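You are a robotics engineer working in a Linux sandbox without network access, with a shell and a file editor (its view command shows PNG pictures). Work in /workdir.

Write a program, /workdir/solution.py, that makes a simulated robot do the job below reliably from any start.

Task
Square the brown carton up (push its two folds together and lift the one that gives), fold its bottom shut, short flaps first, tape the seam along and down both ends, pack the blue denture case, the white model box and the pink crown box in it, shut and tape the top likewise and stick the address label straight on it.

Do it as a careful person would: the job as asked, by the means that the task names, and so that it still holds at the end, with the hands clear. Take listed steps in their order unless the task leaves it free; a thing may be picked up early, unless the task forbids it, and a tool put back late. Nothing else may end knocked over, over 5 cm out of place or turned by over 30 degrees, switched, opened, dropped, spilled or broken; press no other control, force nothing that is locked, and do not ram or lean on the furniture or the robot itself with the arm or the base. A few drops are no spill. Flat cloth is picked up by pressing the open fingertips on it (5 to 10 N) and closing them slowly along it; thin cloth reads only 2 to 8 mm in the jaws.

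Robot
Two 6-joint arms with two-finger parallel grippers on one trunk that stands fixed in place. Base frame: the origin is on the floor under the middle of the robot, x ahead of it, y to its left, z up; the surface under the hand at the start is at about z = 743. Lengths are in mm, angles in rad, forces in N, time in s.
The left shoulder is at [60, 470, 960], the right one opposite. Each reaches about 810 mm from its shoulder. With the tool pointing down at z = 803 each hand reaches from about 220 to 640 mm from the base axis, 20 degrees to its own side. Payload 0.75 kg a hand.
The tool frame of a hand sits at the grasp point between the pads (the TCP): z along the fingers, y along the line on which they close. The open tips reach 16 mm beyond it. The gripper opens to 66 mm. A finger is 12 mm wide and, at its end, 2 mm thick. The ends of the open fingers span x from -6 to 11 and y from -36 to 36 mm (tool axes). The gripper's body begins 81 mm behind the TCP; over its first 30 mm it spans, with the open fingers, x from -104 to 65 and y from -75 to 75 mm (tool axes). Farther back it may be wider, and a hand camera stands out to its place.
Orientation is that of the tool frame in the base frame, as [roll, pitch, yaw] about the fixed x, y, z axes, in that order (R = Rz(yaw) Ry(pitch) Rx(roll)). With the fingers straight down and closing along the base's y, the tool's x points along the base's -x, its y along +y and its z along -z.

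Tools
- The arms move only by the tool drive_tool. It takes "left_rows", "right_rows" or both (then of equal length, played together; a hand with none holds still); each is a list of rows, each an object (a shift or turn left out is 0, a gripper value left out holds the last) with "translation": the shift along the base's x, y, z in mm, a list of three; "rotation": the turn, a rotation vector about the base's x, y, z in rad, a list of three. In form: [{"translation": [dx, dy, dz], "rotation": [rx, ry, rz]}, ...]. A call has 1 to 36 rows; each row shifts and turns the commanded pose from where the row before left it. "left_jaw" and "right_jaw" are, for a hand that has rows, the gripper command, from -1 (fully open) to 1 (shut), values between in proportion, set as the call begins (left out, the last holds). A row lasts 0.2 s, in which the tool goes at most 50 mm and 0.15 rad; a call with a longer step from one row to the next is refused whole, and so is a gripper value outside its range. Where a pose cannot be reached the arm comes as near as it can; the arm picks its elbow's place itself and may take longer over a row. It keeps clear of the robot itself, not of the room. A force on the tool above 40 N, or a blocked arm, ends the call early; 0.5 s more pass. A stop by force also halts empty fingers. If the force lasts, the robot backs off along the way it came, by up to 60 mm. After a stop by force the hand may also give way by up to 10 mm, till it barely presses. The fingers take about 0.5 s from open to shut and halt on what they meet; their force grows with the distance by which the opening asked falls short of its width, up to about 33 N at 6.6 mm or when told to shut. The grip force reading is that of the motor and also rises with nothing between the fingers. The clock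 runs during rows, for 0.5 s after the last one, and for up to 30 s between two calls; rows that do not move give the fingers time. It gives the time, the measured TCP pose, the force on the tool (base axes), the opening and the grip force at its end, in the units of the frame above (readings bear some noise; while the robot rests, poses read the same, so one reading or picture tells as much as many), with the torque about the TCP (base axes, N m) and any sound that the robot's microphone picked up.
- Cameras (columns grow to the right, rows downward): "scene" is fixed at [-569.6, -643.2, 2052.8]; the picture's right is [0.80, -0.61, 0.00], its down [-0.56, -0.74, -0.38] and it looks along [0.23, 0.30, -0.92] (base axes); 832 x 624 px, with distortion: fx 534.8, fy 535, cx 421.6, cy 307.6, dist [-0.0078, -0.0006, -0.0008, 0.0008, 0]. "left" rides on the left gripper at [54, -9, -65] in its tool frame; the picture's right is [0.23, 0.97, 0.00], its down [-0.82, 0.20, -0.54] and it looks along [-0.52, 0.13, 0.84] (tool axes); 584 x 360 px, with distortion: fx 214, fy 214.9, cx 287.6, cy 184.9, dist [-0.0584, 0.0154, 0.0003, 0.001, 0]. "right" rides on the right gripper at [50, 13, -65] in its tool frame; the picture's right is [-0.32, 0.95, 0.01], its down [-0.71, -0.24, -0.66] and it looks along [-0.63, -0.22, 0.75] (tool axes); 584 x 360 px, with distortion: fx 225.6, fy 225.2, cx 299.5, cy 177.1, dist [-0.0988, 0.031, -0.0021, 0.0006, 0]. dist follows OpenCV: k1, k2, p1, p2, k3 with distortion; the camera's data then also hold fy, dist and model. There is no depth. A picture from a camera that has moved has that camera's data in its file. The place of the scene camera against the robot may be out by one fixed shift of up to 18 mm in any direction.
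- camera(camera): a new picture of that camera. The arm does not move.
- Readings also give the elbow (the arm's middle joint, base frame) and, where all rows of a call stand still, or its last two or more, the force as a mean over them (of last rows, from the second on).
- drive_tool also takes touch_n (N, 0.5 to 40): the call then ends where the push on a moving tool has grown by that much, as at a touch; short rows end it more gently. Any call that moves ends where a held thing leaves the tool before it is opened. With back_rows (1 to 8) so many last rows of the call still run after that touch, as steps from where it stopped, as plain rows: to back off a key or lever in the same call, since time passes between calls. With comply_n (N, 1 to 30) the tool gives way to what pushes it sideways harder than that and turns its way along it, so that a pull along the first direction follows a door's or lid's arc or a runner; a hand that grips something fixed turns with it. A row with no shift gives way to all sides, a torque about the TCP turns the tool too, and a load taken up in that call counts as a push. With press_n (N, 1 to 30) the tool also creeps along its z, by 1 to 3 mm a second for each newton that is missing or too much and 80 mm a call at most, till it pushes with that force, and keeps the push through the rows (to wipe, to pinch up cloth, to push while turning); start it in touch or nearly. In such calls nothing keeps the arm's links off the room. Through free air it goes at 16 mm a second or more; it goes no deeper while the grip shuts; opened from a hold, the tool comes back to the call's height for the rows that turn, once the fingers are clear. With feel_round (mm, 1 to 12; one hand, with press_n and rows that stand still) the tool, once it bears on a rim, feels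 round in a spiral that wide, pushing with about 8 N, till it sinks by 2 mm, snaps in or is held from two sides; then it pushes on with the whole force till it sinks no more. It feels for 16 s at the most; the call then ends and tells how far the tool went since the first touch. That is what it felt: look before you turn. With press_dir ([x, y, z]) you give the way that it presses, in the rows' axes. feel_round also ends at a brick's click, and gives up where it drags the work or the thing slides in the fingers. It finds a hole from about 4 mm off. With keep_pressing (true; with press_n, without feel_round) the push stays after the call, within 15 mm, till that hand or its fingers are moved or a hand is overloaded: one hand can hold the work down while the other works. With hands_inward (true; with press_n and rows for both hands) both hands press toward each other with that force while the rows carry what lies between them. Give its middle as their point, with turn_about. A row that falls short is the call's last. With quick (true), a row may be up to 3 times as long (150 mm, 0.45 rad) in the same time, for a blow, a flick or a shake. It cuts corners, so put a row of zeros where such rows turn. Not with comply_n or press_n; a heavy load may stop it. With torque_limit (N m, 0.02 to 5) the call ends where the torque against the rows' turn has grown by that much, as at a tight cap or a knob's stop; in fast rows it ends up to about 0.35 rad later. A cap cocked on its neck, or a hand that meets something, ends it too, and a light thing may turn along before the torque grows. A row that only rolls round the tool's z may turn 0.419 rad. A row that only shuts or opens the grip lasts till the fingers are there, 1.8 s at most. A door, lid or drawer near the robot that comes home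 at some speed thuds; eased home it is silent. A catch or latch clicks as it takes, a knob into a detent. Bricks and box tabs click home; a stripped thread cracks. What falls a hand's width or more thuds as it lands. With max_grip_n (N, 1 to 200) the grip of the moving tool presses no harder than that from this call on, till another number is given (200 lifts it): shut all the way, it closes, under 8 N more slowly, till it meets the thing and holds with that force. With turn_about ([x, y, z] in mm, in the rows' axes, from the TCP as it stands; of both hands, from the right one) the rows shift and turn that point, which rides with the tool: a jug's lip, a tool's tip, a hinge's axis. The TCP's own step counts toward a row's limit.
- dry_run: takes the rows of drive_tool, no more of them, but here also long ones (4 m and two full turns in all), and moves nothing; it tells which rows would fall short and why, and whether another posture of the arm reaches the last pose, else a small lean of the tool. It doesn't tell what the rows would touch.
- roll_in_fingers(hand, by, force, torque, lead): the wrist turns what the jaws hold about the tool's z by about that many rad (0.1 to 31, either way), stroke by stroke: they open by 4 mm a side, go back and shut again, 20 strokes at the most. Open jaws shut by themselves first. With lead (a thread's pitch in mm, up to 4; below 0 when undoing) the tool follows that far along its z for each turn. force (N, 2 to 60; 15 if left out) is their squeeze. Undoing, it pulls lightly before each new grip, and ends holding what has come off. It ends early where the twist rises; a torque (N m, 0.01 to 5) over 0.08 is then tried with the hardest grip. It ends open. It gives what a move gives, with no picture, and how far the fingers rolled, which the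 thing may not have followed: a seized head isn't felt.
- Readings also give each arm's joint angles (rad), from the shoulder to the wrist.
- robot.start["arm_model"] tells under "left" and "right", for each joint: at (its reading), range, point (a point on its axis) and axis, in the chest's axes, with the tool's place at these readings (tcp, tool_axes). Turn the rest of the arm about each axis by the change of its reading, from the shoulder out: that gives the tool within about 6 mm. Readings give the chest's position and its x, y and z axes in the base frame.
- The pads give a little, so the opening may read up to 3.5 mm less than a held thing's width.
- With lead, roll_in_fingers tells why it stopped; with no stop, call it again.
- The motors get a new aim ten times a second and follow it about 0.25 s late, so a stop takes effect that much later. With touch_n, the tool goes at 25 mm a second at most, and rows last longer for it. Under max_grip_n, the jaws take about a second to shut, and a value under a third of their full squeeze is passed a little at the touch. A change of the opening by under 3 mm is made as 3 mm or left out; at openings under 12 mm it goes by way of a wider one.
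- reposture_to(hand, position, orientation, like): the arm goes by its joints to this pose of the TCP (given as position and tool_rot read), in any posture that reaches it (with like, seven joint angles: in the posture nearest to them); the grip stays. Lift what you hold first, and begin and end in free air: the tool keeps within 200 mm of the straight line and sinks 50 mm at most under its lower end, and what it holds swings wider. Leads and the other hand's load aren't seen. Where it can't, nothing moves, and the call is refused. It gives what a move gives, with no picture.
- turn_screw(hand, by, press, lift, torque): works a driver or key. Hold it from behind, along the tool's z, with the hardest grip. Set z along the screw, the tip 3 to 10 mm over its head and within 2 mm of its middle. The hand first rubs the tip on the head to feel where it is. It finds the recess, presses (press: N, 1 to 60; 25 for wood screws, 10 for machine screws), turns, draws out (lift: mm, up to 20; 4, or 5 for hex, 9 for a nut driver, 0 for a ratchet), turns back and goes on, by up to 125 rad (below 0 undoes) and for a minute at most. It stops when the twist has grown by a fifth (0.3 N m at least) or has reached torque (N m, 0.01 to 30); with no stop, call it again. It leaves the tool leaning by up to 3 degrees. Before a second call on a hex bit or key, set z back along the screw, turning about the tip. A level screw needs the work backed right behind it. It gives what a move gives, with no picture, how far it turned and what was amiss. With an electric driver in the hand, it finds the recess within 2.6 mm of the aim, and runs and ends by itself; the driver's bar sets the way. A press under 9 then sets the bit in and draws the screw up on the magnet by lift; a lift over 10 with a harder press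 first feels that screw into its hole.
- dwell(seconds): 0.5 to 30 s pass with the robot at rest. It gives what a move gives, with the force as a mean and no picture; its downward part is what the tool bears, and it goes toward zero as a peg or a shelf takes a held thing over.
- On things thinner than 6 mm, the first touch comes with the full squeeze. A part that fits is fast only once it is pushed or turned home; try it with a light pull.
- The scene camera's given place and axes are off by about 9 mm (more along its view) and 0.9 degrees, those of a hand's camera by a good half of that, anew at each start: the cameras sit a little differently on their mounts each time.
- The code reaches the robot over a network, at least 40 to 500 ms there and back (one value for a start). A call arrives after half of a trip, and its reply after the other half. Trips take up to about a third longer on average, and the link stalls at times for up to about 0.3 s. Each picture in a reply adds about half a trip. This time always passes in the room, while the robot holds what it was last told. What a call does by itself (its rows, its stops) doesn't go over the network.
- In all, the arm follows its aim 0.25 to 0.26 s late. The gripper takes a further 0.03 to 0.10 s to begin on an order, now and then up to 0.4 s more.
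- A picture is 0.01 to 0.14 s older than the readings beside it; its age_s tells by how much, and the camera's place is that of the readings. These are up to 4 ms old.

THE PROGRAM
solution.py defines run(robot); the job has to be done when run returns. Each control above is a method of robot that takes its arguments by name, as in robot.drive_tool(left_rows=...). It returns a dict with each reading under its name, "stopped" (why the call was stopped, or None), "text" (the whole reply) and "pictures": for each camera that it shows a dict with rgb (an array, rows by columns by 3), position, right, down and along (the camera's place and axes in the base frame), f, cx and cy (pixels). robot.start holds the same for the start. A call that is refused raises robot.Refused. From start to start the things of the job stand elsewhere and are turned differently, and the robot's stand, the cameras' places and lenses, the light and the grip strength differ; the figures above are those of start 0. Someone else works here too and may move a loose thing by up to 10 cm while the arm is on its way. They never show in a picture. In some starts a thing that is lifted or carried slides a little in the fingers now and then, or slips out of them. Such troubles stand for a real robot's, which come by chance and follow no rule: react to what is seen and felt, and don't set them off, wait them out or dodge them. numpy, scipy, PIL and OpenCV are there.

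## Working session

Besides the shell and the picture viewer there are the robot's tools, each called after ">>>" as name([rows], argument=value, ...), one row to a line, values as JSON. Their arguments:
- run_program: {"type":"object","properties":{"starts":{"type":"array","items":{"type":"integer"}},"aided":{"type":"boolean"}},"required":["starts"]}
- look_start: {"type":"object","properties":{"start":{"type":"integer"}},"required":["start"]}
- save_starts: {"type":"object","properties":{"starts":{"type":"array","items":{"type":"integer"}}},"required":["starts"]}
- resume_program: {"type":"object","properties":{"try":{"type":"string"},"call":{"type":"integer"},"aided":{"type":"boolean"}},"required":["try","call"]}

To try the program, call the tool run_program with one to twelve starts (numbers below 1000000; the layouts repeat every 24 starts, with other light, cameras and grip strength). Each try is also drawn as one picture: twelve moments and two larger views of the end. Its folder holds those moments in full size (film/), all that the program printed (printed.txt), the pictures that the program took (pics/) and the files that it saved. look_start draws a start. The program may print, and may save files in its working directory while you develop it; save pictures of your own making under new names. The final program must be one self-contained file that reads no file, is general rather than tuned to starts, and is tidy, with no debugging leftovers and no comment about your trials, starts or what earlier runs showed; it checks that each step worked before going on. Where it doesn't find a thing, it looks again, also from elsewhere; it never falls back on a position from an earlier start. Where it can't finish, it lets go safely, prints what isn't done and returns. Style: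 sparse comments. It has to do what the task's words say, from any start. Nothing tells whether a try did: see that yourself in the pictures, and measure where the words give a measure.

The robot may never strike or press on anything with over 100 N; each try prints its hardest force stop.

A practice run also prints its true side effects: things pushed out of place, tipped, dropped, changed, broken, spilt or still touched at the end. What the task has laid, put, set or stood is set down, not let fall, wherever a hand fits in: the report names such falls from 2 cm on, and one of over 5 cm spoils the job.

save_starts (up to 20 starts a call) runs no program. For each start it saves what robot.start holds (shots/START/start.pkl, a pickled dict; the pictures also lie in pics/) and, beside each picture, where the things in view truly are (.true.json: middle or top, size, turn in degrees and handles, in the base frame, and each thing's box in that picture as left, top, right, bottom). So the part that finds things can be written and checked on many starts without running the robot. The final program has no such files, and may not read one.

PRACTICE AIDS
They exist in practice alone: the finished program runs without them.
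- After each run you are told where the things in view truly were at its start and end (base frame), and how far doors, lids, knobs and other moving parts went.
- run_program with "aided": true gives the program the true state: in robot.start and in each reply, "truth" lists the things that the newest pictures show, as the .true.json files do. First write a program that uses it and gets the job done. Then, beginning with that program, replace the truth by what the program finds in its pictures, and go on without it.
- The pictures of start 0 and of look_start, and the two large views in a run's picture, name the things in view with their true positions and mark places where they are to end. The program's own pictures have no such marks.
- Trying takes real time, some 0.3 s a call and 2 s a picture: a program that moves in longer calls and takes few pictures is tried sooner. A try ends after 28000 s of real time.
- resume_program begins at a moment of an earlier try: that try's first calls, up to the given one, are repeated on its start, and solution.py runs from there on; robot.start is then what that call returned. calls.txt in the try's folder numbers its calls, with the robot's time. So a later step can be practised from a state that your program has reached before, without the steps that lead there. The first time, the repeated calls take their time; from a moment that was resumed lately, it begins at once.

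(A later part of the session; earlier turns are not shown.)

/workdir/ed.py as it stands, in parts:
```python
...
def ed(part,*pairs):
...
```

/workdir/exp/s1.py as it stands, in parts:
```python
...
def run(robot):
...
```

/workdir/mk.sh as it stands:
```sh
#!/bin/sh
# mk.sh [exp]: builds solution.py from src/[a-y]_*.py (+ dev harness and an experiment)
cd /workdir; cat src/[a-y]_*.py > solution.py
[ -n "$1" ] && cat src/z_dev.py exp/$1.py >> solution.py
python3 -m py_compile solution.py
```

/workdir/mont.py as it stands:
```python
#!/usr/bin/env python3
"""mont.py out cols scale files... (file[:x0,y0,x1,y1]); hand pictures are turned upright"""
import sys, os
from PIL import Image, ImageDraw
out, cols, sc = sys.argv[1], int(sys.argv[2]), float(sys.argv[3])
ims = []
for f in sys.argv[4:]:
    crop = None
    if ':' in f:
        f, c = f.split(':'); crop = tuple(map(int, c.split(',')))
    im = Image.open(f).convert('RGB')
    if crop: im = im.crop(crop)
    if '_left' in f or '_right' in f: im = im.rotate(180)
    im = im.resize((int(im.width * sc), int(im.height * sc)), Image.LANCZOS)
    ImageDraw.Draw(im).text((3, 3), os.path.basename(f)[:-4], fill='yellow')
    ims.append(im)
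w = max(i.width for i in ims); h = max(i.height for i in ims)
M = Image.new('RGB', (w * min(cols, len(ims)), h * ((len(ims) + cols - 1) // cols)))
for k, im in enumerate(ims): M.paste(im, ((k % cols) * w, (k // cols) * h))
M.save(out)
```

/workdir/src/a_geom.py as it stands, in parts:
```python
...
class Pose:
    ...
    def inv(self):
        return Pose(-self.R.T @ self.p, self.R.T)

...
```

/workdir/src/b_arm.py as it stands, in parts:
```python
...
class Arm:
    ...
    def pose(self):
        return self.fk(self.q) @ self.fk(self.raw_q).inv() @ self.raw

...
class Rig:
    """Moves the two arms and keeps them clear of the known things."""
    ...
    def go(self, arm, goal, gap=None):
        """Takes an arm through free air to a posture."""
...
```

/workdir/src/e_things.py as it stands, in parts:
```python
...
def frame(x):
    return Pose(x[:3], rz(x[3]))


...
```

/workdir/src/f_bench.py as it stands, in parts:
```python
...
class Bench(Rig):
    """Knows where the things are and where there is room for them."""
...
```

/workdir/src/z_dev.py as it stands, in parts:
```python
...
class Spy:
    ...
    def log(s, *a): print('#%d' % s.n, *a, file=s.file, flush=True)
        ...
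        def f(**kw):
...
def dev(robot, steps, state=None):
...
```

```bash
cd /workdir && cat dry.py ed.py env.py t1.py last.sh; ls exp data
```

```text
"""kinematic dry run from data/jN.pkl (or a run state): dry.py 'steps' N|path ..."""
exec(open('/workdir/t1.py').read())
def where(): return [f'{f.name}:{f.lineno}' for f in traceback.extract_stack() if f.filename[-12:-3].strip('/') and '/src/' in f.filename and 'b_arm' not in f.filename and 'z_dev' not in f.filename][-2:]
class Fake:
    class Refused(Exception): pass
    rows=calls=pics=0
def arrive(a,q): a.goal_q=q; a.raw_q=q-a.offset; a.raw=a.fk(a.raw_q); a.width=a.gap
def play(self,tracks,pushes=None,gaps=None,hold=0,**o):
    n=max([len(t) for t in tracks.values()]+[0]); at=lambda a,i:(tracks.get(a) or [a.goal_q])[min(i,len(tracks.get(a) or [0])-1)]; Fake.rows+=n+hold+2.5; Fake.calls+=1
    for a,v in (gaps or {}).items(): a.gap=a.width=v
    cl=[clearance(self.left.balls(at(self.left,i)),[self.right.balls(at(self.right,i))]) for i in range(0,n,2)]
    if cl and min(cl)<4: print('    arms %.0f'%min(cl),where())
    for a,t in tracks.items():
        if not t: continue
        r=[a.room(q) for q in t]; i=int(np.argmin(r)); j=abs(np.diff([a.goal_q]+t,axis=0)).max(); w=min(abs(q[4]) for q in t)
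        if r[i]<.04 or j>.45 or w<.12 and not o.get('hop'): print('   ',a.name,'room %.2f jump %.2f wrist %.2f'%(r[i],j,w),deg(t[i]).round(),where())
        B=[a.balls(q) for q in t[::-2]]
        for name,th in self.things.items():
            if name not in('carton',) and th and (c:=clearance(B,th).min())<-9 and '-c' in sys.argv: print('   ',a.name,name,round(c),where())
        arrive(a,t[-1])
    return True
Rig.play=play; Rig.hop=lambda s,a,q:play(s,{a:between(a.goal_q,q)},hop=1)
def pictures(s,*arms): Fake.pics+=len(arms); return [None]*len(arms)
Bench.pictures=pictures
for c in (Carton,Box,Gun,Label): c.find=lambda s,*a:(s.x,1)
if os.path.exists('/workdir/dry_more.py'): exec(open('/workdir/dry_more.py').read())
if '-v' not in sys.argv: trace=lambda *a:a[0] in('turn to','pack') and print('  ',*a)
for s in sys.argv[2:]:
    if s[0]=='-': continue
    job=undump(f'data/j{s}.pkl') if s.isdigit() else undump(f'runs/{s}.pkl')[0]; job.robot=Fake; t=time.process_time(); Fake.rows=Fake.calls=Fake.pics=0
    for a in job.arms: arrive(a,a.goal_q)
    try:
        for step in sys.argv[1].split(): eval('job.'+step+'()'*('(' not in step))
    except Failed as e: print('   FAILED',step,e,[f.name+':%d'%f.lineno for f in traceback.extract_tb(e.__traceback__)[2:]])
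    print(s,'sim %.0fs calls %d pics %d cpu %.1f'%(Fake.rows*.2,Fake.calls,Fake.pics,time.process_time()-t))
import glob
def ed(part,*pairs):
    f=glob.glob(f'/workdir/src/{part}_*.py')[0]; s=open(f).read()
    for a,b in zip(pairs[::2],pairs[1::2]):
        if isinstance(a,tuple):
            assert s.count(a[0])==1,(s.count(a[0]),a[0]); i=s.index(a[0]); j=s.index(a[1],i+1) if a[1] else len(s); s=s[:i]+b+s[j:]
        else:
            assert s.count(a)==1,(s.count(a),a); s=s.replace(a,b)
    open(f,'w').write(s)
import glob as _g
for _f in sorted(_g.glob('/workdir/src/[a-z]_*.py')): exec(compile(open(_f).read(),_f,'exec'))
def sheet(ims,cols,scale=1,out='/workdir/v/a.png'):
    ims=[cv2.resize(i,None,fx=scale,fy=scale,interpolation=cv2.INTER_AREA if scale<1 else cv2.INTER_CUBIC) for i in ims]
    h=max(i.shape[0] for i in ims)+2; w=max(i.shape[1] for i in ims)+2
    M=np.zeros((h*((len(ims)-1)//cols+1),w*cols,3),np.uint8)
    for k,i in enumerate(ims): M[k//cols*h:k//cols*h+i.shape[0],k%cols*w:k%cols*w+i.shape[1]]=i
    cv2.imwrite(out,M[...,::-1])
exec(open('env.py').read())
def draw(v,O,x,col=(255,0,0),k=2):
    im=cv2.resize(v.rgb,None,fx=k,fy=k,interpolation=cv2.INTER_CUBIC)
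    for w,_,_,px,_ in O.seen(x):
        if w is v:
            for p in px: cv2.circle(im,tuple(np.rint((p+.5)*k-.5).astype(int).tolist()),1,col,-1)
    return im
def crop(v,O,x,k=3,r=40):
    c=np.clip(v.project(np.mean([b.pose.p for b in O.shape(x)],0))[0],r,np.array(v.size)-r).astype(int); return draw(v,O,x,k=k)[(c[1]-r)*k:(c[1]+r)*k,(c[0]-r)*k:(c[0]+r)*k]
def plan_view(job,polys=(),k=.36):
    im=cv2.resize(np.where(job.space>0,200,90).astype(np.uint8).T[::-1,::-1].copy(),None,fx=5*k,fy=5*k,interpolation=0); im=np.dstack([im]*3).copy()
    P=lambda p:np.rint((vec(AREA[1][1],AREA[1][0])-np.array(p)[...,1::-1])*k).astype(np.int32)
    for n,ts in job.things.items():
        for t in ts:
            if n in('table','stand'): continue
            if isinstance(t,Block): cv2.polylines(im,[cv2.convexHull(P(t.corners))],True,(120,60,0) if n=='carton' else (0,0,255))
            else: [cv2.circle(im,tuple(p.tolist()),1,(255,0,255)) for p in P(t)]
    for p,c in polys: cv2.polylines(im,[P(p)],True,c)
    return im
def why(a,poses):
    poses=filled(poses)
    for q in a.ik(poses[0]):
        t=[q]
        for p in poses[1:]: t.append(a.ik(p,t[-1]))
        r=[a.room(q) for q in t]; i=int(np.argmin(r)); print('  ',a.name,'room %.2f at %d/%d'%(r[i],i,len(t)),deg(t[i]).round(),'first',deg(t[0]).round()[3:],'last',deg(t[-1]).round()[3:],'jump %.2f'%abs(np.diff(t,axis=0)).max(initial=0))
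#!/bin/sh
# last.sh n cols scale [film frames]: montage of the newest run's last n pictures
cd /workdir; D=$(ls -d runs/*/ | tail -1); n=$1; c=$2; s=$3; shift 3
./mont.py v/a.png $c $s $(ls $D/pics/*.png | tail -$n) $(for f in "$@"; do ls $D/film/$f*; done)
data:
j0.pkl
j1.pkl
j10.pkl
j14.pkl
j17.pkl
j2.pkl
j20.pkl
j3.pkl
j5.pkl
j7.pkl
j9.pkl
s0.pkl
s1.pkl
s10.pkl
s14.pkl
s17.pkl
s2.pkl
s20.pkl
s3.pkl
s5.pkl
s7.pkl
s9.pkl

exp:
e1.py
e10.py
e11.py
e12.py
e13.py
e14.py
e15.py
e16.py
e17.py
e18.py
e19.py
e2.py
e20.py
e21.py
e22.py
e23.py
e24.py
e25.py
e26.py
e27.py
e28.py
e29.py
e3.py
e30.py
e31.py
e32.py
e33.py
e4.py
e5.py
e6.py
e7.py
e8.py
e9.py
h3.py
s1.py
```

```bash
cd /workdir && echo "def run(robot): dev(robot,'survey square stand_on_top fold_short_flaps(135) start_long_flaps crease_long_flaps')" > exp/r1.py && ./mk.sh r1 && cat exp/h3.py exp/e26.py
```

```text
def setup(robot,s=3,C=None):
    global rig,L,R,spy
    spy=Spy(robot); rig=Rig(spy); L,R=rig.arms
    for a,o in zip(rig.arms,OFFS[s]): a.offset=rad(o); a.goal_q=a.q
RL=lambda t:axes([sind(t),0,-cosd(t)],[-1,0,0]); RR=lambda t:axes([-sind(t),0,-cosd(t)],[-1,0,0])
eL=vec(2.5,-2,16); eR=vec(2.5,2,16)
C=Pose((384,-32,741),rz(rad(-72)))
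PL=lambda x,z,t=12: C@tip_at((x,0,z+1.1),RL(t),eL)
PR=lambda x,z,t=12: C@tip_at((x,0,z+2.4),RR(t),eR)
ang=lambda: spy.T['brown carton left wall']['now']
def st(tag=''): print(spy.n,tag,(C.inv()@L.tip).round(),(C.inv()@R.tip).round(),(C.R.T@R.force).round(),' '.join(w for w in spy.state().split() if not w.endswith('=0') and w[:2] not in('kw','rw')))
def save(name):
    pickle.dump(([{k:(('P',v.p,v.R) if isinstance(v,Pose) else v) for k,v in a.__dict__.items()} for a in rig.arms],spy.n,spy.T),open(name+'.pkl','wb')); print('saved',name,'at call',spy.n)
def load(path):
    arms,spy.n,spy.T=pickle.load(open('/workdir/runs/'+path+'.pkl','rb'))
    for a,d in zip(rig.arms,arms): a.__dict__.update({k:(Pose(*v[1:]) if isinstance(v,tuple) else v) for k,v in d.items()})
AL=lambda t:axes([sind(t),0,-cosd(t)],[0,1,0]); AR=lambda t:axes([-sind(t),0,-cosd(t)],[0,-1,0])
LEAD=vec(-2,0,16)
QL=lambda x,z,t=20,y=0: C@tip_at((x,y,z+1.1),AL(t),LEAD)
QR=lambda x,z,t=20,y=0: C@tip_at((x,y,z+2.2),AR(t),LEAD)
def refit():
    global C
    t=spy.T['brown carton']; C=Pose((*t['centre'][:2],741),rz(rad(t['yaw'])))
Z0={}
def free(): return {L:0*UP,R:0*UP}
def pop():
    rig.swing({L:L.ik(QL(-110,120))[0],R:R.ik(QR(250,120))[0]},gaps={L:30,R:30})
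    snap(rig,'left')
    for zr in (7.6,8.6,6.6,9.6):
        refit()
        rig.move({L:QL(-108,15),R:QR(248,20)},pushes=free(),hold=2)
        rig.move({L:QL(-106,2.5),R:QR(246,zr)},step=5);rig.settle(L,R,within=.6,tries=3)
        rig.move({L:QL(-99,2.5),R:QR(239,zr)},step=2)
        rig.play({},pushes={L:C.R[:,0]*17-UP*2,R:-C.R[:,0]*15},hold=3)
        rig.move({R:QR(239,zr+20)},step=5); st('lift')
        if ang()>4: return
        rig.move({R:QR(239,zr+1)},step=5)
        rig.play({},pushes=free(),hold=3)
    raise Failed('pop')
TZ=741
def boxpose():
    T=spy.T; g=lambda n:vec(*T['brown carton '+n]['centre'])
    l,r,b=g('left wall'),g('right wall'),g('back wall'); c=(l+r)/2; x=unit(r-l)
    z=-vec(*T['brown carton left wall']['axis']); z=unit(np.cross(x,c-b))
    return Pose(c,np.column_stack([x,np.cross(z,x),z]))
def clamp(B,side,c,s,al,out=0,xs=1):
    s=B.R@s; n=B.R[:,0]*side
    z=-(n*cosd(al)+s*sind(al)); x=(-s*cosd(al)+n*sind(al))*xs
    return tip_at(B@(vec(side*(104+out+5*abs(sind(al))),0,0)+c),axes(z,np.cross(z,x)),vec(3,0,16))
def roll(B0,Phi,to,c,s,al0,low,xs=(1,1),F=7):
    H=lambda B,al,out=0:{L:clamp(B,-1,c,s,al,out,xs[0]),R:clamp(B,1,c,s,al,out,xs[1])}
    up0=(B0.R@s)[2]
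    way=[]
    for t,lift in [(0,15)]+[(t,20) for t in np.linspace(0,1,int(abs(Phi)/15)+1)[1:]]+[(1,0)]:
        Rb=B0.R@rx(rad(Phi*t)); p=B0.p+t*(vec(*to,0)-B0.p)
        p[2]=TZ+1.5+lift-min((Rb@vec(0,y,z))[2] for y in(-74,74) for z in(low,115.5))
        way.append(H(Pose(p,Rb),al0*np.clip((Rb@s)[2]/up0,-1,1)))
    rig.swing({a:a.plan([p.shifted(UP*110),p]+[w[a] for w in way])[1][0] for a,p in H(B0,al0,25).items()},gaps={L:60,R:60})
    rig.move(H(B0,al0,15)); rig.move(H(B0,al0),step=5)
    rig.play({},pushes={L:B0.R[:,0]*F,R:-B0.R[:,0]*F},hold=3); st('clamp');qerr()
    for ws in (way[:2],way[2:5],way[5:-1]):
        rig.move({a:[w[a] for w in ws] for a in (L,R)},step=15); st('r')
    rig.move(way[-1],step=6); st('down')
    B1=Pose(p,Rb); al=al0*np.clip((Rb@s)[2]/up0,-1,1)
    rig.play({},pushes=free(),hold=2)
    rig.move({a:[p,p.shifted(UP*150)] for a,p in H(B1,al,25).items()}); st('free')
    return B1
def lookat(arm,p,target):
    z=unit(vec(*target)-p); side=unit(np.cross(UP,z))
    Rl=axes(z,side)@ry(rad(20)); rig.swing({arm:arm.plan([Pose(p,Rl)])[1][0]},gaps={arm:66}); snap(rig,arm.name)
def stand():
    B=boxpose(); x=B.R[:,0]*(1 if B.R[1,0]<0 else -1)
    return Pose(B.p+UP*45.5,rz(np.arctan2(x[1],x[0])))

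def qerr(): print('qerr',*[deg(a.q-a.goal_q).round() for a in rig.arms])
def stand():
    T=spy.T; g=lambda n:vec(*T['brown carton '+n]['centre'])
    l,r=g('left wall'),g('right wall'); x=r-l
    return Pose((l+r)/2+UP*45.5,rz(np.arctan2(x[1],x[0])))
def fl(S,side,psi,r=45,t=25,off=0,half=100,y=0):
    p=vec(side*(half-r*sind(psi)+(9+off)*cosd(psi)),y*side,r*cosd(psi)+(9+off)*sind(psi)+1.5)
    return S@tip_at(p,(AL if side<0 else AR)(t),vec(3,0,12))
def both(f): return {L:f(-1),R:f(1)}
def sf(tag): print(spy.n,tag,(C.R.T@L.force).round()[::2],(C.R.T@R.force).round()[::2],(R.pose.p-R.goal.p).round(),' '.join(w for w in spy.state().split() if not w.endswith('=0') and w[:2] not in('kw','rw')))
def fl(S,side,psi,r=48,off=0,half=100,skew=0,tmin=30):
    t=np.clip(108-psi*1.0,tmin,82)
    corner=vec(3+5*np.clip((t+psi-90)/4,-1,1),0,16)
    p=vec(side*(-r*sind(psi)+(4+off)*cosd(psi)),0,r*cosd(psi)+(4+off)*sind(psi)+1.5)
    return S@Pose((side*half,0,0),rz(rad(skew)))@tip_at(p,(AL if side<0 else AR)(t),corner)
def lf(S,side,psi,r=50,off=0,t=42):
    corner=vec(3+5*np.clip((t+psi-90)/4,-1,1),0,16)
    p=vec(side*(70-r*sind(psi)+(4+off)*cosd(psi)),0,r*cosd(psi)+(4+off)*sind(psi)+1.5)
    return S@Pose(R=rz(rad(-90)))@tip_at(p,(AL if side<0 else AR)(t),corner)
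def pinch(S,e,s,psi,t=50,x=60,r=42,back=0):
    f=vec(0,-s*sind(psi),cosd(psi)); z=-(e*EX*sind(t)+f*cosd(t)); xx=e*EX*cosd(t)-f*sind(t)
    return (S@tip_at(vec(e*x,s*72,0)+r*f,axes(z,np.cross(z,xx)))).ahead(-back)
def strad(S,e,s,phi,y,z,t=50,x=55,back=0):
    f=vec(0,-s*sind(phi),cosd(phi)); zz=-(e*EX*sind(t)+f*cosd(t)); xx=e*EX*cosd(t)-f*sind(t)
    return (S@tip_at(vec(e*x,s*y,z),axes(zz,np.cross(zz,xx)))).ahead(-back)
def gunhold(beta=10,u=-190,w=-3,k=-1):
    z=vec(sind(beta),0,-cosd(beta)); x=k*vec(cosd(beta),0,sind(beta))
    return Pose((u,36,w),axes(z,np.cross(z,x)))
GH=gunhold()
def guntruth():
    t=spy.T['red tape gun']; return Pose(t['centre'],rz(rad(t['yaw'])))@Pose((143,-53,0))
def gunat(S,x,z,psi,y=0):
    u=vec(sind(psi),0,-cosd(psi)); return S@Pose((x,y,z),np.column_stack([u,np.cross(EY,u),EY]))
def gs(tag,S):
    g=R.pose@GH.inv(); t=spy.T['red tape gun']
    print(spy.n,tag,(S.inv()@g.p).round(),'F',(S.R.T@R.force).round(),'w',R.width,'slip',(g.inv()@vec(*t['centre'])-vec(-143,53,0)).round(),(g.inv()@vec(*t['handles'][0])-vec(-236,36,0)).round(),[(n,t.get('centre'),t.get('size')) for n,t in spy.now.items() if 'tape' in n and 'gun' not in n])
def takegun(G=Pose((449,-366,770),rz(rad(13)))@Pose((143,-53,0))):
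    P=G@GH
    rig.swing({R:R.plan([P.shifted(UP*90),P])[1][0]},gaps={R:46})
    rig.move({R:P.shifted(UP*30)}); rig.settle(R); rig.move({R:P},step=10); rig.settle(R); snap(rig,'right')
    rig.jaws({R:0},hold=4); gs('grip',G)
    rig.move({R:P.shifted(UP*120)},step=15,pushes={R:UP*3},hold=2); gs('lift',G)
def takegun(G=Pose((449,-366,770),rz(rad(13)))@Pose((143,-53,0)),tilt=18):
    global GH
    GH=gunhold(5,-236,9); P=G@GH
    rig.swing({R:R.plan([P.shifted(UP*90),P])[1][0]},gaps={R:46})
    rig.move({R:P.shifted(UP*30)}); rig.settle(R); rig.move({R:P},step=10); rig.settle(R); snap(rig,'right')
    rig.jaws({R:0},hold=4); gs('grip',G)
    for a in (20,45,70):
        rig.move({R:G@Pose((-236+a*1.5,36,9+240*sind(a)),gunhold(5+(tilt-5)*a/70).R)},step=20,pushes={R:UP*3}); gb(a)
    rig.move({R:R.goal.shifted(UP*60)},step=15,pushes={R:UP*4.5},hold=3); gb('hang'); snap(rig,'right')
def gb(tag):
    t=spy.T['red tape gun']; c=R.pose.inv()@vec(*t['centre']); h=R.pose.inv()@vec(*t['handles'][0])
    b=deg(np.arctan2(c[2]-h[2],h[0]-c[0])); print(spy.n,tag,'beta %.0f'%b,'c',c.round(),'h',h.round(),'F',R.force.round(),'w',R.width,t['tilt']); return b
def gunfit():
    global GH
    t=spy.T['red tape gun']; c=R.pose.inv()@vec(*t['centre']); h=R.pose.inv()@vec(*t['handles'][0])
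    g=gunhold(deg(np.arctan2(c[2]-h[2],h[0]-c[0]))); GH=Pose(vec(-236,36,0)-g.R@h,g.R)
def sp(S,e,s,psi,r=45,off=0,t=40,x=0,gap=14,az=0):
    y=72-r*sind(psi)+(2+off)*cosd(psi)+(gap/2+2)*min(1,2.5*cosd(psi)); z=r*cosd(psi)+(2+off)*sind(psi)
    return S@tip_at(vec(e*x,s*y,z),rz(rad(-e*az))@(AL if e<0 else AR)(t),vec(8,0,16))
def shut(S):
    ys={-1:7,1:53}
    F=lambda psi,off=0,tmin=30:both(lambda e:fl(S@Pose((0,ys[e],0)),e,psi,off=off,tmin=tmin if e<0 else 45))
    n=lambda psi,f:both(lambda e:S.R@vec(-e*cosd(psi),0,-sind(psi))*f)
    P=lambda phi,back=0:strad(S,1,1,phi,72-2*sind(phi),2*cosd(phi),t=45,x=56,back=back)
    N=lambda psi,off=0,up=0:sp(S,-1,-1,psi,r=57-psi/9,off=off,x=25,t=28).shifted(UP*up)
    K=lambda psi,off=0,up=0:sp(S,1,1,psi,r=57-psi/9,off=off,x=25,t=28,az=50).shifted(UP*up)
    later={L:[N(0,20,60),N(0),N(90)],R:[P(0),P(25),P(50)]}
    rig.swing({a:a.plan([F(0,25)[a].shifted(UP*70)]+[F(p)[a] for p in range(0,91,15)]+later[a])[1][0] for a in (L,R)},gaps={L:36,R:66})
    rig.move(F(0,20)); rig.settle(L,R); rig.move(F(0),step=6); sf('touch')
    for psi in (25,50,70,95):
        rig.move(F(psi),step=6,spin=.08,pushes=n(psi,3))
    sf('short')
    rig.move({R:P(0)},step=8,gaps={R:20},pushes={R:-UP*3}); rig.jaws({R:0}); sf('pinch')
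    rig.move({R:P(25)},spin=.07); sf(25); rig.move({R:P(50)},spin=.07); sf(50)
    rig.move({L:[L.goal.shifted(UP*90),N(0,20,50)]},gaps={L:14},pushes={L:0*UP}); rig.move({L:N(0,15)}); sf('by')
    for psi in (30,60,90):
        rig.move({L:N(psi)},step=7,pushes={L:S.R@vec(0,cosd(psi),-sind(psi))*(3 if psi<90 else 8)}); sf(psi)
    rig.jaws({R:16},hold=2); rig.move({R:[P(50,70),K(20,20,60)]},pushes={R:0*UP}); sf('out')
    rig.move({R:K(20,15)})
    for psi in (40,65,90):
        rig.move({R:K(psi)},step=7,pushes={R:S.R@vec(0,-cosd(psi),-sind(psi))*(3 if psi<90 else 6)}); sf(psi)

def sf(tag): print(spy.n,tag,*[(C.R.T@(a.pose.p-a.goal.p)).round() for a in (L,R)],' '.join(w for w in spy.state().split() if not w.endswith('=0') and w[:2] not in('kw','rw')))
def shove(a,pose,n,f,most=9):
    rig.move({a:pose},step=7,pushes={a:n*f})
    for _ in range(3):
        lag=(a.goal.p-a.pose.p)@n
        if abs(lag)<3: break
        soft=(a.fk(a.goal_q+a.give(a.goal_q,n)).p-a.goal.p)@n
        f=np.clip(f+.8*lag/soft,0,most); rig.play({},pushes={a:n*f},hold=1)
    return f
def shut(S):
    ys={-1:5,1:53}
    F=lambda psi,off=0,tmin=30:both(lambda e:fl(S@Pose((0,ys[e],0)),e,psi,off=off,tmin=tmin if e<0 else 45))
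    n=lambda psi,f:both(lambda e:S.R@vec(-e*cosd(psi),0,-sind(psi))*f)
    S0=S
    P=lambda phi,back=0:strad(S0,1,1,phi,72-2*sind(phi),2*cosd(phi),t=45,x=56,back=back)
    N=lambda psi,off=0,up=0:sp(S,-1,-1,psi,r=57-psi/9,off=off,x=25,t=28).shifted(UP*up)
    K=lambda psi,off=0,up=0:sp(S,1,1,psi,r=57-psi/9,off=off,x=25,t=28,az=50).shifted(UP*up)
    later={L:[N(0,20,60),N(0),N(90)],R:[P(0),P(25),P(50)]}
    rig.swing({a:a.plan([F(0,25)[a].shifted(UP*70)]+[F(p)[a] for p in range(0,91,15)]+later[a])[1][0] for a in (L,R)},gaps={L:36,R:66})
    rig.move(F(0,20)); rig.settle(L,R); rig.move(F(0),step=6); sf('touch')
    for psi in (25,50,70,95):
        rig.move(F(psi),step=6,spin=.08,pushes=n(psi,3))
    sf('short')
    rig.move({R:P(0)},step=8,gaps={R:20,L:12},pushes={R:-UP*3}); rig.jaws({R:0}); sf('pinch')
    rig.move({R:P(35)},spin=.07); sf(35)
    rig.move({L:[L.goal.shifted(UP*90),N(0,20,50)],R:P(50)},gaps={L:14},pushes={L:0*UP}); S=stand(); rig.move({L:N(0,15)}); sf('by')
    f=3.5
    for psi in (25,50,72):
        f=shove(L,N(psi),S.R@vec(0,cosd(psi),-sind(psi)),f); sf((psi,round(f,1)))
    rig.move({L:N(90)},step=7,pushes={L:-UP*9}); sf(90)
    rig.jaws({R:16},hold=2); rig.move({R:[P(50,70),K(20,20,60)]},pushes={R:0*UP}); sf('out'); S=stand()
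    rig.move({R:K(20,15)}); f=3.5
    for psi in (35,55,75):
        f=shove(R,K(psi),S.R@vec(0,-cosd(psi),-sind(psi)),f); sf((psi,round(f,1)))
    rig.move({R:K(90)},step=7,pushes={R:-UP*9}); sf(90)
def shove2(poses,ns,f,most=10):
    rig.move(poses,step=7,pushes={a:ns[a]*f for a in ns})
    for _ in range(3):
        lag=sum((a.goal.p-a.pose.p)@ns[a] for a in ns)
        if abs(lag)<6: break
        soft=sum((a.fk(a.goal_q+a.give(a.goal_q,n)).p-a.goal.p)@n for a,n in ns.items())
        f=float(np.clip(f+.8*lag/soft,0,most)); rig.play({},pushes={a:ns[a]*f for a in ns},hold=1)
    return f
def longs(k=1):
    S=stand()
    P=lambda phi,back=0,dy=0:both(lambda e:strad(S,e,k*e,phi,72-dy-2*sind(phi),2*cosd(phi),t=50,x=58,back=back))
    N=lambda psi,off=0,up=0:both(lambda e:sp(S,e,k*e,psi,r=57-psi/9,off=off,x=18,t=40,az=45 if e>0 else 0).shifted(UP*up))
    rig.swing({a:a.plan([P(0)[a].shifted(UP*100),P(0)[a],P(20)[a],P(40)[a],P(62)[a]])[1][0] for a in (L,R)},gaps={L:30,R:30})
    rig.move({a:p.shifted(UP*80) for a,p in P(0,8,3).items()}); rig.settle(L,R); rig.move({a:p.shifted(UP*24) for a,p in P(0,10,3).items()},step=12); sf('in')
    rig.move(P(0,0,3),step=8,pushes={L:-UP*3,R:-UP*3}); sf('down')
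    rig.move(P(0),gaps={L:0,R:0},hold=3); sf('pinch')
    for phi in (30,62):
        rig.move(P(phi),spin=.07); sf(phi)
    rig.jaws({L:22,R:22},hold=2); rig.move({a:[P(45,15)[a],P(35,75)[a]] for a in (L,R)},pushes=free()); sf('out'); S=stand()
    rig.swing({a:a.plan([N(25,20,50)[a],N(25)[a],N(90)[a]])[1][0] for a in (L,R)},gaps={L:14,R:14})
    rig.move(N(25,15)); sf('by'); f=4
    for psi in (40,60,80,90):
        f=shove2(N(psi),both(lambda e:S.R@vec(0,-k*e*cosd(psi),-sind(psi))),f+.7); sf((psi,round(f,1)))
    rig.move({a:N(60) [a].shifted(UP*70) for a in (L,R)},pushes=free(),step=15,hold=2); sf('off')
def longs():
    S=stand()
    P=lambda phi,back=0,dy=0,r=4:both(lambda e:strad(S,e,e,phi,72-dy-r*sind(phi),r*cosd(phi),t=47,x=66,back=back))
    N=lambda psi,off=0,up=0:both(lambda e:sp(S,e,-e,psi,r=55-psi/7,off=off,x=20,t=40,az=10 if e>0 else 0).shifted(UP*up))
    rig.swing({a:a.plan([P(0)[a].shifted(UP*100),P(0)[a],P(20)[a],P(48)[a]])[1][0] for a in (L,R)},gaps={L:30,R:30})
    rig.move({a:p.shifted(UP*80) for a,p in P(0,6,3).items()}); rig.settle(L,R); rig.move({a:p.shifted(UP*18) for a,p in P(0,7,3).items()},step=12)
    rig.move(P(0,0,3),step=8,pushes={L:-UP*4,R:-UP*4}); sf('down')
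    rig.move(P(0),gaps={L:0,R:0},hold=3)
    for phi in (30,48):
        rig.move(P(phi),spin=.07); sf(phi)
    rig.move(P(22),pushes=free()); sf('back')
    rig.jaws({L:20,R:20},hold=2); rig.move(P(22,10,0,100),step=20); sf('out'); S=stand()
    rig.swing({a:a.plan([N(20,25,60)[a],N(25)[a],N(90)[a]])[1][0] for a in (L,R)},gaps={L:14,R:14}); save('a')
    rig.move(N(20,15)); sf('by'); f=4
    for psi in (35,55,75,88):
        f=shove2(N(psi),both(lambda e:S.R@vec(0,e*cosd(psi),-sind(psi))),f+.7); sf((psi,round(f,1)))
    rig.move({a:N(60) [a].shifted(UP*70) for a in (L,R)},pushes=free(),step=15,hold=2); sf('off')
GUN=vec((0,0,14,15),(0,0,-14,15),(-35,18,0,30),*[(-107+30*cosd(a),60+30*sind(a),0,29) for a in range(0,360,60)],(-180,36,0,18),(-210,36,0,18))
def palm(S,x,y,z,az=40,t=58):
    d=vec(sind(az),cosd(az),0); zz=d*sind(t)-UP*cosd(t); xx=d*cosd(t)+UP*sind(t)
    return S@tip_at(vec(x,y,z+2),axes(zz,np.cross(zz,xx)),vec(-3,0,16))
def probe(S,pts,f,tag='',**k):
    out=[]
    for p in pts:
        spy.heard=[]; rig.move({R:gunat(S,*p)@GH},step=6,pushes={R:S.R@vec(f[0],0,f[1]+4.5)},**k)
        g=S.inv()@(R.pose@GH.inv()).p; out.append('(%d,%d,%d)%s'%(g[0],g[2],p[2],'+'.join(spy.heard)))
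    print(spy.n,tag,*out)
def gunway(S,pts):
    g=R.goal@GH.inv(); way=[]
    for p in pts:
        h=gunat(S,*p); n=int(norm(turn_of(h.R@g.R.T))/.09)+1
        way+=[g.toward(h,(i+1)/n)@GH for i in range(n)]; g=h
    return way
def roller():
    t=spy.T['red tape gun']; g=R.pose@GH.inv(); c,h=g.inv()@vec(*t['centre']),g.inv()@vec(*t['handles'][0])
    a=np.arctan2(*(c-h)[1::-1])-np.arctan2(17,93); p=c+rz(a)@vec(143,-53,0); p[2]=c[2]+(c-h)[2]*143/93
    return g@p,deg(a)
def probe(S,pts,f,tag='',step=8,**k):
    out=[]
    for p in pts:
        spy.heard=[]; w=gunway(S,[p]); rig.move({R:w},step=step if len(w)<2 else 25,pushes={R:S.R@vec(f[0],0,f[1]+4.5)},**k)
        g=S.inv()@(R.pose@GH.inv()).p; out.append('(%d,%d,%d)%s'%(g[0],g[2],p[2],'+'.join(spy.heard)))
    snap(rig,'right'); p,a=roller()
    print(spy.n,tag,*out,'true',(S.inv()@p).round(),'%.0f'%a)
def regrip():
    global GH
    p,a=roller(); g=R.pose@GH.inv(); new=Pose(p,g.R@rz(rad(a))); GH=new.inv()@R.pose
G3=Pose((449,-366,770),rz(rad(13)))@Pose((143,-53,0))
def gunarc(G,a,t=None):
    t=5+20*a/65 if t is None else t
    return G@tip_at((10-246*cosd(a)+24*sind(a),36,-28+246*sind(a)+24*cosd(a)),gunhold(t).R,vec(0,0,13))
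def laygun(G=G3):
    rig.move({R:gunarc(G,72).shifted(UP*40)}); rig.settle(R)
    rig.move({R:gunarc(G,72)},step=8,pushes={R:UP*3})
    rig.move({R:[gunarc(G,a) for a in range(66,-1,-6)]},step=20,pushes={R:UP*1},hold=2)
    rig.jaws({R:46}); rig.move({R:R.goal.shifted(UP*80)},pushes={R:0*UP}); snap(rig,'right'); t=spy.T['red tape gun']; print('laid',t['centre'],t['yaw'],t['tilt'],spy.heard); R.load=np.zeros((0,4))
def drag(A,S,S1,at,out,f=8,t=12):
    H=lambda S,z:S@Pose((*at,z+2),rz(rad(out+180)))@tip_at((0,0,0),AL(t),vec(8,0,16))
    way=[H(S.toward(S1,k),0) for k in np.linspace(0,1,13)]
    rig.swing({A:A.plan([H(S,50)]+way)[1][0]},gaps={A:66})
    rig.move({A:H(S,10)}); rig.settle(A); rig.move({A:way[0]},step=5,pushes={A:-UP*f},hold=2)
    rig.move({A:way[1:]},step=15,hold=2); print((A.pose.p-A.goal.p).round(),deg(turn_of(A.pose.R@A.goal.R.T)).round())
    rig.move({A:H(S1,50)},pushes={A:0*UP},step=15); snap(rig,A.name,'scene'); S=stand(); print('want',S1.p,deg(S1.yaw),'got',S.p,deg(S.yaw)); sf('')
    return S1 if 'dry' in os.environ.get('D','') else S
def run(robot):
    global GH
    setup(robot); load('044_start3/g'); S=Pose((411,-29,903),rz(rad(-61))); GH=Pose(*pickle.load(open('/workdir/runs/044_start3/gh.pkl','rb')))
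    G=lambda x,z,psi:gunat(S,x,z,psi)@GH
    F=lambda x,z:{R:S.R@vec(x,0,z+4.5)}
    T=lambda z:S@tip_at((-72,0,z+2),AL(36),vec(8,0,16))
    rig.move({L:L.goal.shifted(UP*50)})
    rig.swing({L:L.plan([T(110),T(0)])[1][0]},gaps={L:66})
    rig.move({L:T(55)}); rig.settle(L); rig.move({L:T(18)},step=6,pushes={L:-UP*8}); rig.move({L:T(0)},step=6,pushes={L:-UP*14},gaps={L:36},hold=2)
    known=set(spy.T)
    def rep(tag,c='left'):
        snap(rig,c); gs(tag,S); sf(tag); print([t for n,t in spy.now.items() if n not in known])
    rig.move({R:[G(130,60,-20).shifted(S.R[:,1]*30),G(35,35,-30)]}); rig.settle(R); rep('by'); save('a')
    rig.move({R:G(35,12,-30)},step=5,pushes=F(0,-8),hold=5)
    rig.move({R:G(70,12,-30)},step=6); rep('top')
    rig.move({R:[G(72,12,-5),G(100,12,5)]},step=6); rep('top2'); save('b')
    rig.move({R:[G(102,12,-50),G(112,9,-50)]},step=8,pushes=F(0,-5))
    rig.move({R:[G(116,0,-50),G(116,-45,-50)]},step=6,pushes=F(-5,-2)); rep('wall','scene'); save('c')
    rig.move({R:G(120,-45,-30)},step=8); rep('cut','scene')
    rig.move({R:G(170,-50,-35)},step=8,pushes=F(0,0)); rep('off','scene')
```

>>> run_program(starts=[3], aided=true)

```text
start 3: the program ran to its end; ended at 424 s after 214 calls; force stops 1, the hardest at 43 N; side effects: none; picture: runs/064_start3/film.png
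truly, at the start (base frame, mm): brown carton middle [384.0, -32.0, 743.0], turned -72.0 degrees; blue denture case middle [373.0, 136.0, 761.0], turned 132.0 degrees; brown carton inside top [347.0, -44.0, 815.0], turned -72.0 degrees; white model box middle [559.0, 181.0, 765.0], turned -59.0 degrees; pink crown box middle [458.0, 172.0, 754.0], turned 147.0 degrees; address label middle [696.0, 163.0, 816.0], turned -87.0 degrees; brown carton back bottom flap middle [351.0, -190.0, 752.0], turned to 0.0 degrees (shut 90.0, open 0.0); brown carton front bottom flap middle [307.0, -57.0, 743.0], turned to 0.0 degrees (shut 90.0, open 0.0); brown carton left bottom flap middle [301.0, -28.0, 749.0], turned to 0.0 degrees (shut 90.0, open 0.0); brown carton back wall middle [428.0, -164.0, 752.0], turned to 178.0 degrees (shut 90.0, open 0.0); brown carton left wall middle [375.0, -3.0, 749.0], turned to 2.0 degrees (shut 90.0, open 0.0); brown carton right bottom flap middle [365.0, -217.0, 745.0], turned to -0.0 degrees (shut 90.0, open 0.0); brown carton left top flap middle [448.0, 21.0, 749.0], turned to 0.0 degrees (shut 90.0, open 0.0); brown carton right wall middle [438.0, -193.0, 745.0], turned to 2.0 degrees (shut 90.0, open 0.0); brown carton back top flap middle [506.0, -139.0, 752.0], turned to 0.0 degrees (shut 90.0, open 0.0); brown carton front top flap middle [461.0, -6.0, 743.0], turned to 0.0 degrees (shut 90.0, open 0.0)
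truly, at the end (base frame, mm): brown carton middle [300.0, -101.0, 858.0], turned -78.0 degrees; blue denture case middle [373.0, 136.0, 761.0], turned 132.0 degrees; brown carton inside top [370.0, -86.0, 897.0], turned -78.0 degrees; white model box middle [559.0, 181.0, 765.0], turned -59.0 degrees; pink crown box middle [458.0, 172.0, 754.0], turned 147.0 degrees; address label middle [696.0, 163.0, 816.0], turned -87.0 degrees; brown carton front bottom flap middle [324.0, -96.0, 929.0], turned to 44.0 degrees (shut 90.0, open 0.0); brown carton left bottom flap middle [356.0, -21.0, 902.0], turned to 86.1 degrees (shut 90.0, open 0.0); brown carton right bottom flap middle [384.0, -150.0, 902.0], turned to 86.1 degrees (shut 90.0, open 0.0); brown carton back bottom flap middle [416.0, -76.0, 929.0], turned to 43.8 degrees (shut 90.0, open 0.0); brown carton left wall middle [349.0, 14.0, 858.0], turned to 89.9 degrees (shut 90.0, open 0.0); brown carton right wall middle [392.0, -185.0, 858.0], turned to 89.9 degrees (shut 90.0, open 0.0); brown carton back wall middle [440.0, -71.0, 858.0], turned to 90.1 degrees (shut 90.0, open 0.0); brown carton left top flap middle [349.0, 14.0, 780.0], turned to 0.0 degrees (shut 90.0, open 0.0); brown carton right top flap middle [391.0, -185.0, 780.0], turned to -0.0 degrees (shut 90.0, open 0.0); brown carton front top flap middle [300.0, -101.0, 776.0], turned to 0.6 degrees (shut 90.0, open 0.0)
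truly, parts that move: brown carton back bottom flap turns from 90 (shut) to 0 (open) degrees: 0 at the start, -0.1 to 90 on the way, 43.8 at the end; brown carton front bottom flap turns from 90 (shut) to 0 (open) degrees: 0 at the start, 0 to 89.4 on the way, 44 at the end; brown carton left bottom flap turns from 90 (shut) to 0 (open) degrees: 0 at the start, 0 to 114.1 on the way, 86.1 at the end; brown carton back wall turns from 90 (shut) to 0 (open) degrees: 178 at the start, 45 to 178 on the way, 90.1 at the end; brown carton left wall turns from 90 (shut) to 0 (open) degrees: 2 at the start, 2 to 135 on the way, 89.9 at the end; brown carton right bottom flap turns from 90 (shut) to 0 (open) degrees: -0 at the start, -0 to 90.9 on the way, 86.1 at the end; brown carton left top flap turns from 90 (shut) to 0 (open) degrees: 0 at the start, 0 to 0 on the way, 0 at the end; brown carton right wall turns from 90 (shut) to 0 (open) degrees: 2 at the start, 2 to 135 on the way, 89.9 at the end
62 == survey cpu 22
70 see carton 408 -101 741 -72 88 0 0 0 0 0.51 C=[384, -32, 743] y-72 t0 lw=2
82 see carton 353 -125 741 -84 88 0 0 0 0 0.50 lw=2
97 unfold 24 340.0 -0.0 [ 0. -1. -2.]
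98 unfold 36 340.0 0.4 [ 2. -0. -1.]
99 unfold 50 340.0 -1.3 [ 4.  0. -3.]
100 unfold 65 340.0 -2.9 [ 4.  0. -2.]
101 unfold 85 340.0 -4.4 [ 1. -0. -1.]
116 see carton 361 -192 741 -83 -2 0 0 0 0 0.43 C=[358, -162, 743] y-83 t0 lw=79
116 == square cpu 25
116 turn to [380. -80.] -76 12
144 see carton 380 -79 741 -76 2 0 -0 -1 -0 0.78 C=[309, -91, 858] y-76 t90 lw=88
144 == stand_on_top cpu 28
163 see carton 381 -87 741 -74 3 62 53 0 -0 0.78 C=[310, -101, 858] y-73 t90 lb=62 lw=87 rb=49
163 == fold_short_flaps(135) cpu 30
180 shove 5 -1
182 shove 7.8 3
184 shove 10.0 1
195 see carton 378 -89 742 -77 -1 85 88 41 24 0.76 C=[307, -103, 858] y-76 t90 fb=41 kb=23 lb=84 lw=90 rb=86
195 == start_long_flaps cpu 32
202 shove 1.8 -3
204 shove 4.7 2
206 shove 7.1 0
207 shove 7.8 1
214 see carton 371 -89 741 -78 0 86 88 44 45 0.77 C=[300, -101, 858] y-78 t90 fb=44 kb=43 lb=86 lw=89 rb=86
214 == crease_long_flaps cpu 33
```

```bash
cd /workdir && cat runs/064_start3/log.txt; ls runs/064_start3; head -5 runs/064_start3/calls.txt; sed -n 150,160p runs/064_start3/calls.txt
```

```text
#156    stopped in row 4 (right hand): the force on the tool passed its limit at 43 N (the readings are from after the stop); the commanded pose is now the measured one
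116.pkl
144.pkl
163.pkl
195.pkl
214.pkl
62.pkl
calls.txt
film
film.png
log.txt
pics
printed.txt
solution.py
v116.pkl
v144.pkl
v163.pkl
v195.pkl
v214.pkl
v70.pkl
v82.pkl
1 5.7 s drive_tool
2 9.4 s drive_tool
3 10.6 s dwell
4 10.7 s camera
5 14.1 s drive_tool
150 312.6 s drive_tool
151 314.1 s drive_tool
152 315.6 s drive_tool
153 317.3 s drive_tool
154 318.8 s drive_tool
155 320.3 s drive_tool
156 321.8 s drive_tool
157 324.7 s drive_tool
158 326.4 s drive_tool
159 328.7 s drive_tool
160 332.4 s drive_tool
```

View /workdir/runs/064_start3/film.png

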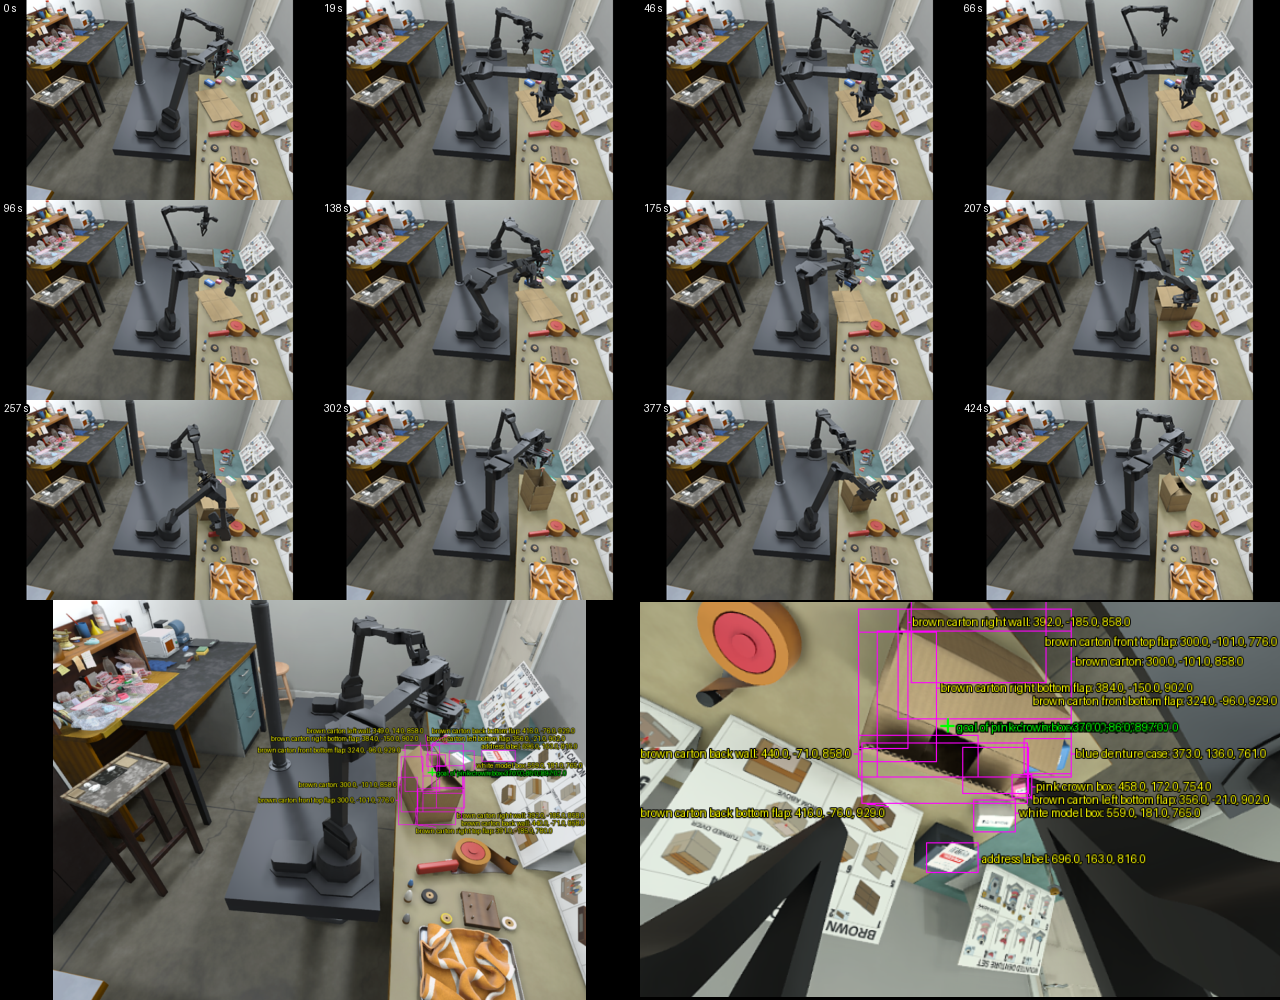

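```bash
cd /workdir && python3 - <<'E'
from ed import ed
ed('z',"    Bench.accept, Bench.pictures = accept, pictures","""    note0 = Rig.note
    def note(s, reply, moved):
        goals = {a: a.goal for a in moved}; push = {a: a.push for a in moved}; ok = note0(s, reply, moved)
        if moved and s.space is not None:
            C = frame(s.carton.x) if s.carton.lying else s.carton.rim; I = lambda v: ','.join('%.0f' % k for k in v)
            at = [f for f in traceback.extract_stack() if f.name not in Rig.__dict__ and f.name[0] != '<'][-1]
            spy.log('%s:%d' % (at.name, at.lineno), *['%s tip %s lag %s push %s F %s w%.0f' % (a.name[0].upper(), I(C.inv() @ (a.pose @ (2.5, 0, 16))), I(C.R.T @ (goals[a].p - a.pose.p)), I(C.R.T @ push[a]), I(C.R.T @ a.force), a.width) for a in moved])
        return ok
    Bench.accept, Bench.pictures, Rig.note = accept, pictures, note""")
E
cat > go.sh <<'E'
#!/bin/sh
# go.sh 'steps' [state] : builds a dev solution
cd /workdir; ( [ -f exp/more.py ] && cat exp/more.py; echo "def run(robot): dev(robot,'''$1''','$2')" ) > exp/r.py; ./mk.sh r
E
chmod +x go.sh; ./go.sh 'fold_short_flaps(135)' 064_start3/144
```

```text
(no output)
```

>>> resume_program(try="064_start3", call=144, aided=true)

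```text
start 3: the program ran to its end; ended at 333 s after 19 calls; force stops 1, the hardest at 42 N; side effects: none; picture: runs/065_start3/film.png
truly, at the start (base frame, mm): brown carton middle [384.0, -32.0, 743.0], turned -72.0 degrees; blue denture case middle [373.0, 136.0, 761.0], turned 132.0 degrees; brown carton inside top [347.0, -44.0, 815.0], turned -72.0 degrees; white model box middle [559.0, 181.0, 765.0], turned -59.0 degrees; pink crown box middle [458.0, 172.0, 754.0], turned 147.0 degrees; address label middle [696.0, 163.0, 816.0], turned -87.0 degrees; brown carton back bottom flap middle [351.0, -190.0, 752.0], turned to 0.0 degrees (shut 90.0, open 0.0); brown carton front bottom flap middle [307.0, -57.0, 743.0], turned to 0.0 degrees (shut 90.0, open 0.0); brown carton left bottom flap middle [301.0, -28.0, 749.0], turned to 0.0 degrees (shut 90.0, open 0.0); brown carton back wall middle [428.0, -164.0, 752.0], turned to 178.0 degrees (shut 90.0, open 0.0); brown carton left wall middle [375.0, -3.0, 749.0], turned to 2.0 degrees (shut 90.0, open 0.0); brown carton right bottom flap middle [365.0, -217.0, 745.0], turned to -0.0 degrees (shut 90.0, open 0.0); brown carton left top flap middle [448.0, 21.0, 749.0], turned to 0.0 degrees (shut 90.0, open 0.0); brown carton right wall middle [438.0, -193.0, 745.0], turned to 2.0 degrees (shut 90.0, open 0.0); brown carton back top flap middle [506.0, -139.0, 752.0], turned to 0.0 degrees (shut 90.0, open 0.0); brown carton front top flap middle [461.0, -6.0, 743.0], turned to 0.0 degrees (shut 90.0, open 0.0)
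truly, at the end (base frame, mm): brown carton middle [307.0, -101.0, 858.0], turned -74.0 degrees; blue denture case middle [373.0, 136.0, 761.0], turned 132.0 degrees; brown carton inside top [376.0, -81.0, 897.0], turned -74.0 degrees; white model box middle [559.0, 181.0, 765.0], turned -59.0 degrees; pink crown box middle [458.0, 172.0, 754.0], turned 147.0 degrees; address label middle [696.0, 163.0, 816.0], turned -87.0 degrees; brown carton front bottom flap middle [308.0, -100.0, 939.0], turned to 1.4 degrees (shut 90.0, open 0.0); brown carton left bottom flap middle [356.0, -16.0, 916.0], turned to 61.3 degrees (shut 90.0, open 0.0); brown carton right bottom flap middle [398.0, -155.0, 922.0], turned to 49.5 degrees (shut 90.0, open 0.0); brown carton back bottom flap middle [447.0, -66.0, 939.0], turned to -0.2 degrees (shut 90.0, open 0.0); brown carton left wall middle [349.0, 15.0, 858.0], turned to 87.8 degrees (shut 90.0, open 0.0); brown carton right wall middle [405.0, -181.0, 858.0], turned to 87.8 degrees (shut 90.0, open 0.0); brown carton back wall middle [447.0, -66.0, 858.0], turned to 92.2 degrees (shut 90.0, open 0.0); brown carton left top flap middle [349.0, 15.0, 780.0], turned to 0.0 degrees (shut 90.0, open 0.0); brown carton front top flap middle [308.0, -100.0, 776.0], turned to 1.5 degrees (shut 90.0, open 0.0); brown carton right top flap middle [405.0, -181.0, 780.0], turned to -0.0 degrees (shut 90.0, open 0.0)
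truly, parts that move: brown carton back bottom flap turns from 90 (shut) to 0 (open) degrees: 0 at the start, -0.2 to 0.1 on the way, -0.2 at the end; brown carton front bottom flap turns from 90 (shut) to 0 (open) degrees: 0 at the start, 0 to 2.3 on the way, 1.4 at the end; brown carton left bottom flap turns from 90 (shut) to 0 (open) degrees: 0 at the start, 0 to 112.8 on the way, 61.3 at the end; brown carton back wall turns from 90 (shut) to 0 (open) degrees: 178 at the start, 45 to 178 on the way, 92.2 at the end; brown carton left wall turns from 90 (shut) to 0 (open) degrees: 2 at the start, 2 to 135 on the way, 87.8 at the end; brown carton right bottom flap turns from 90 (shut) to 0 (open) degrees: -0 at the start, -0 to 90.9 on the way, 49.5 at the end; brown carton left top flap turns from 90 (shut) to 0 (open) degrees: 0 at the start, 0 to 0 on the way, 0 at the end; brown carton right wall turns from 90 (shut) to 0 (open) degrees: 2 at the start, 2 to 135 on the way, 87.8 at the end
163 see carton 378 -87 741 -75 2 61 54 1 -1 0.76 C=[307, -101, 858] y-74 t90 lb=61 lw=87 rb=49
163 == fold_short_flaps(135) cpu 3
```

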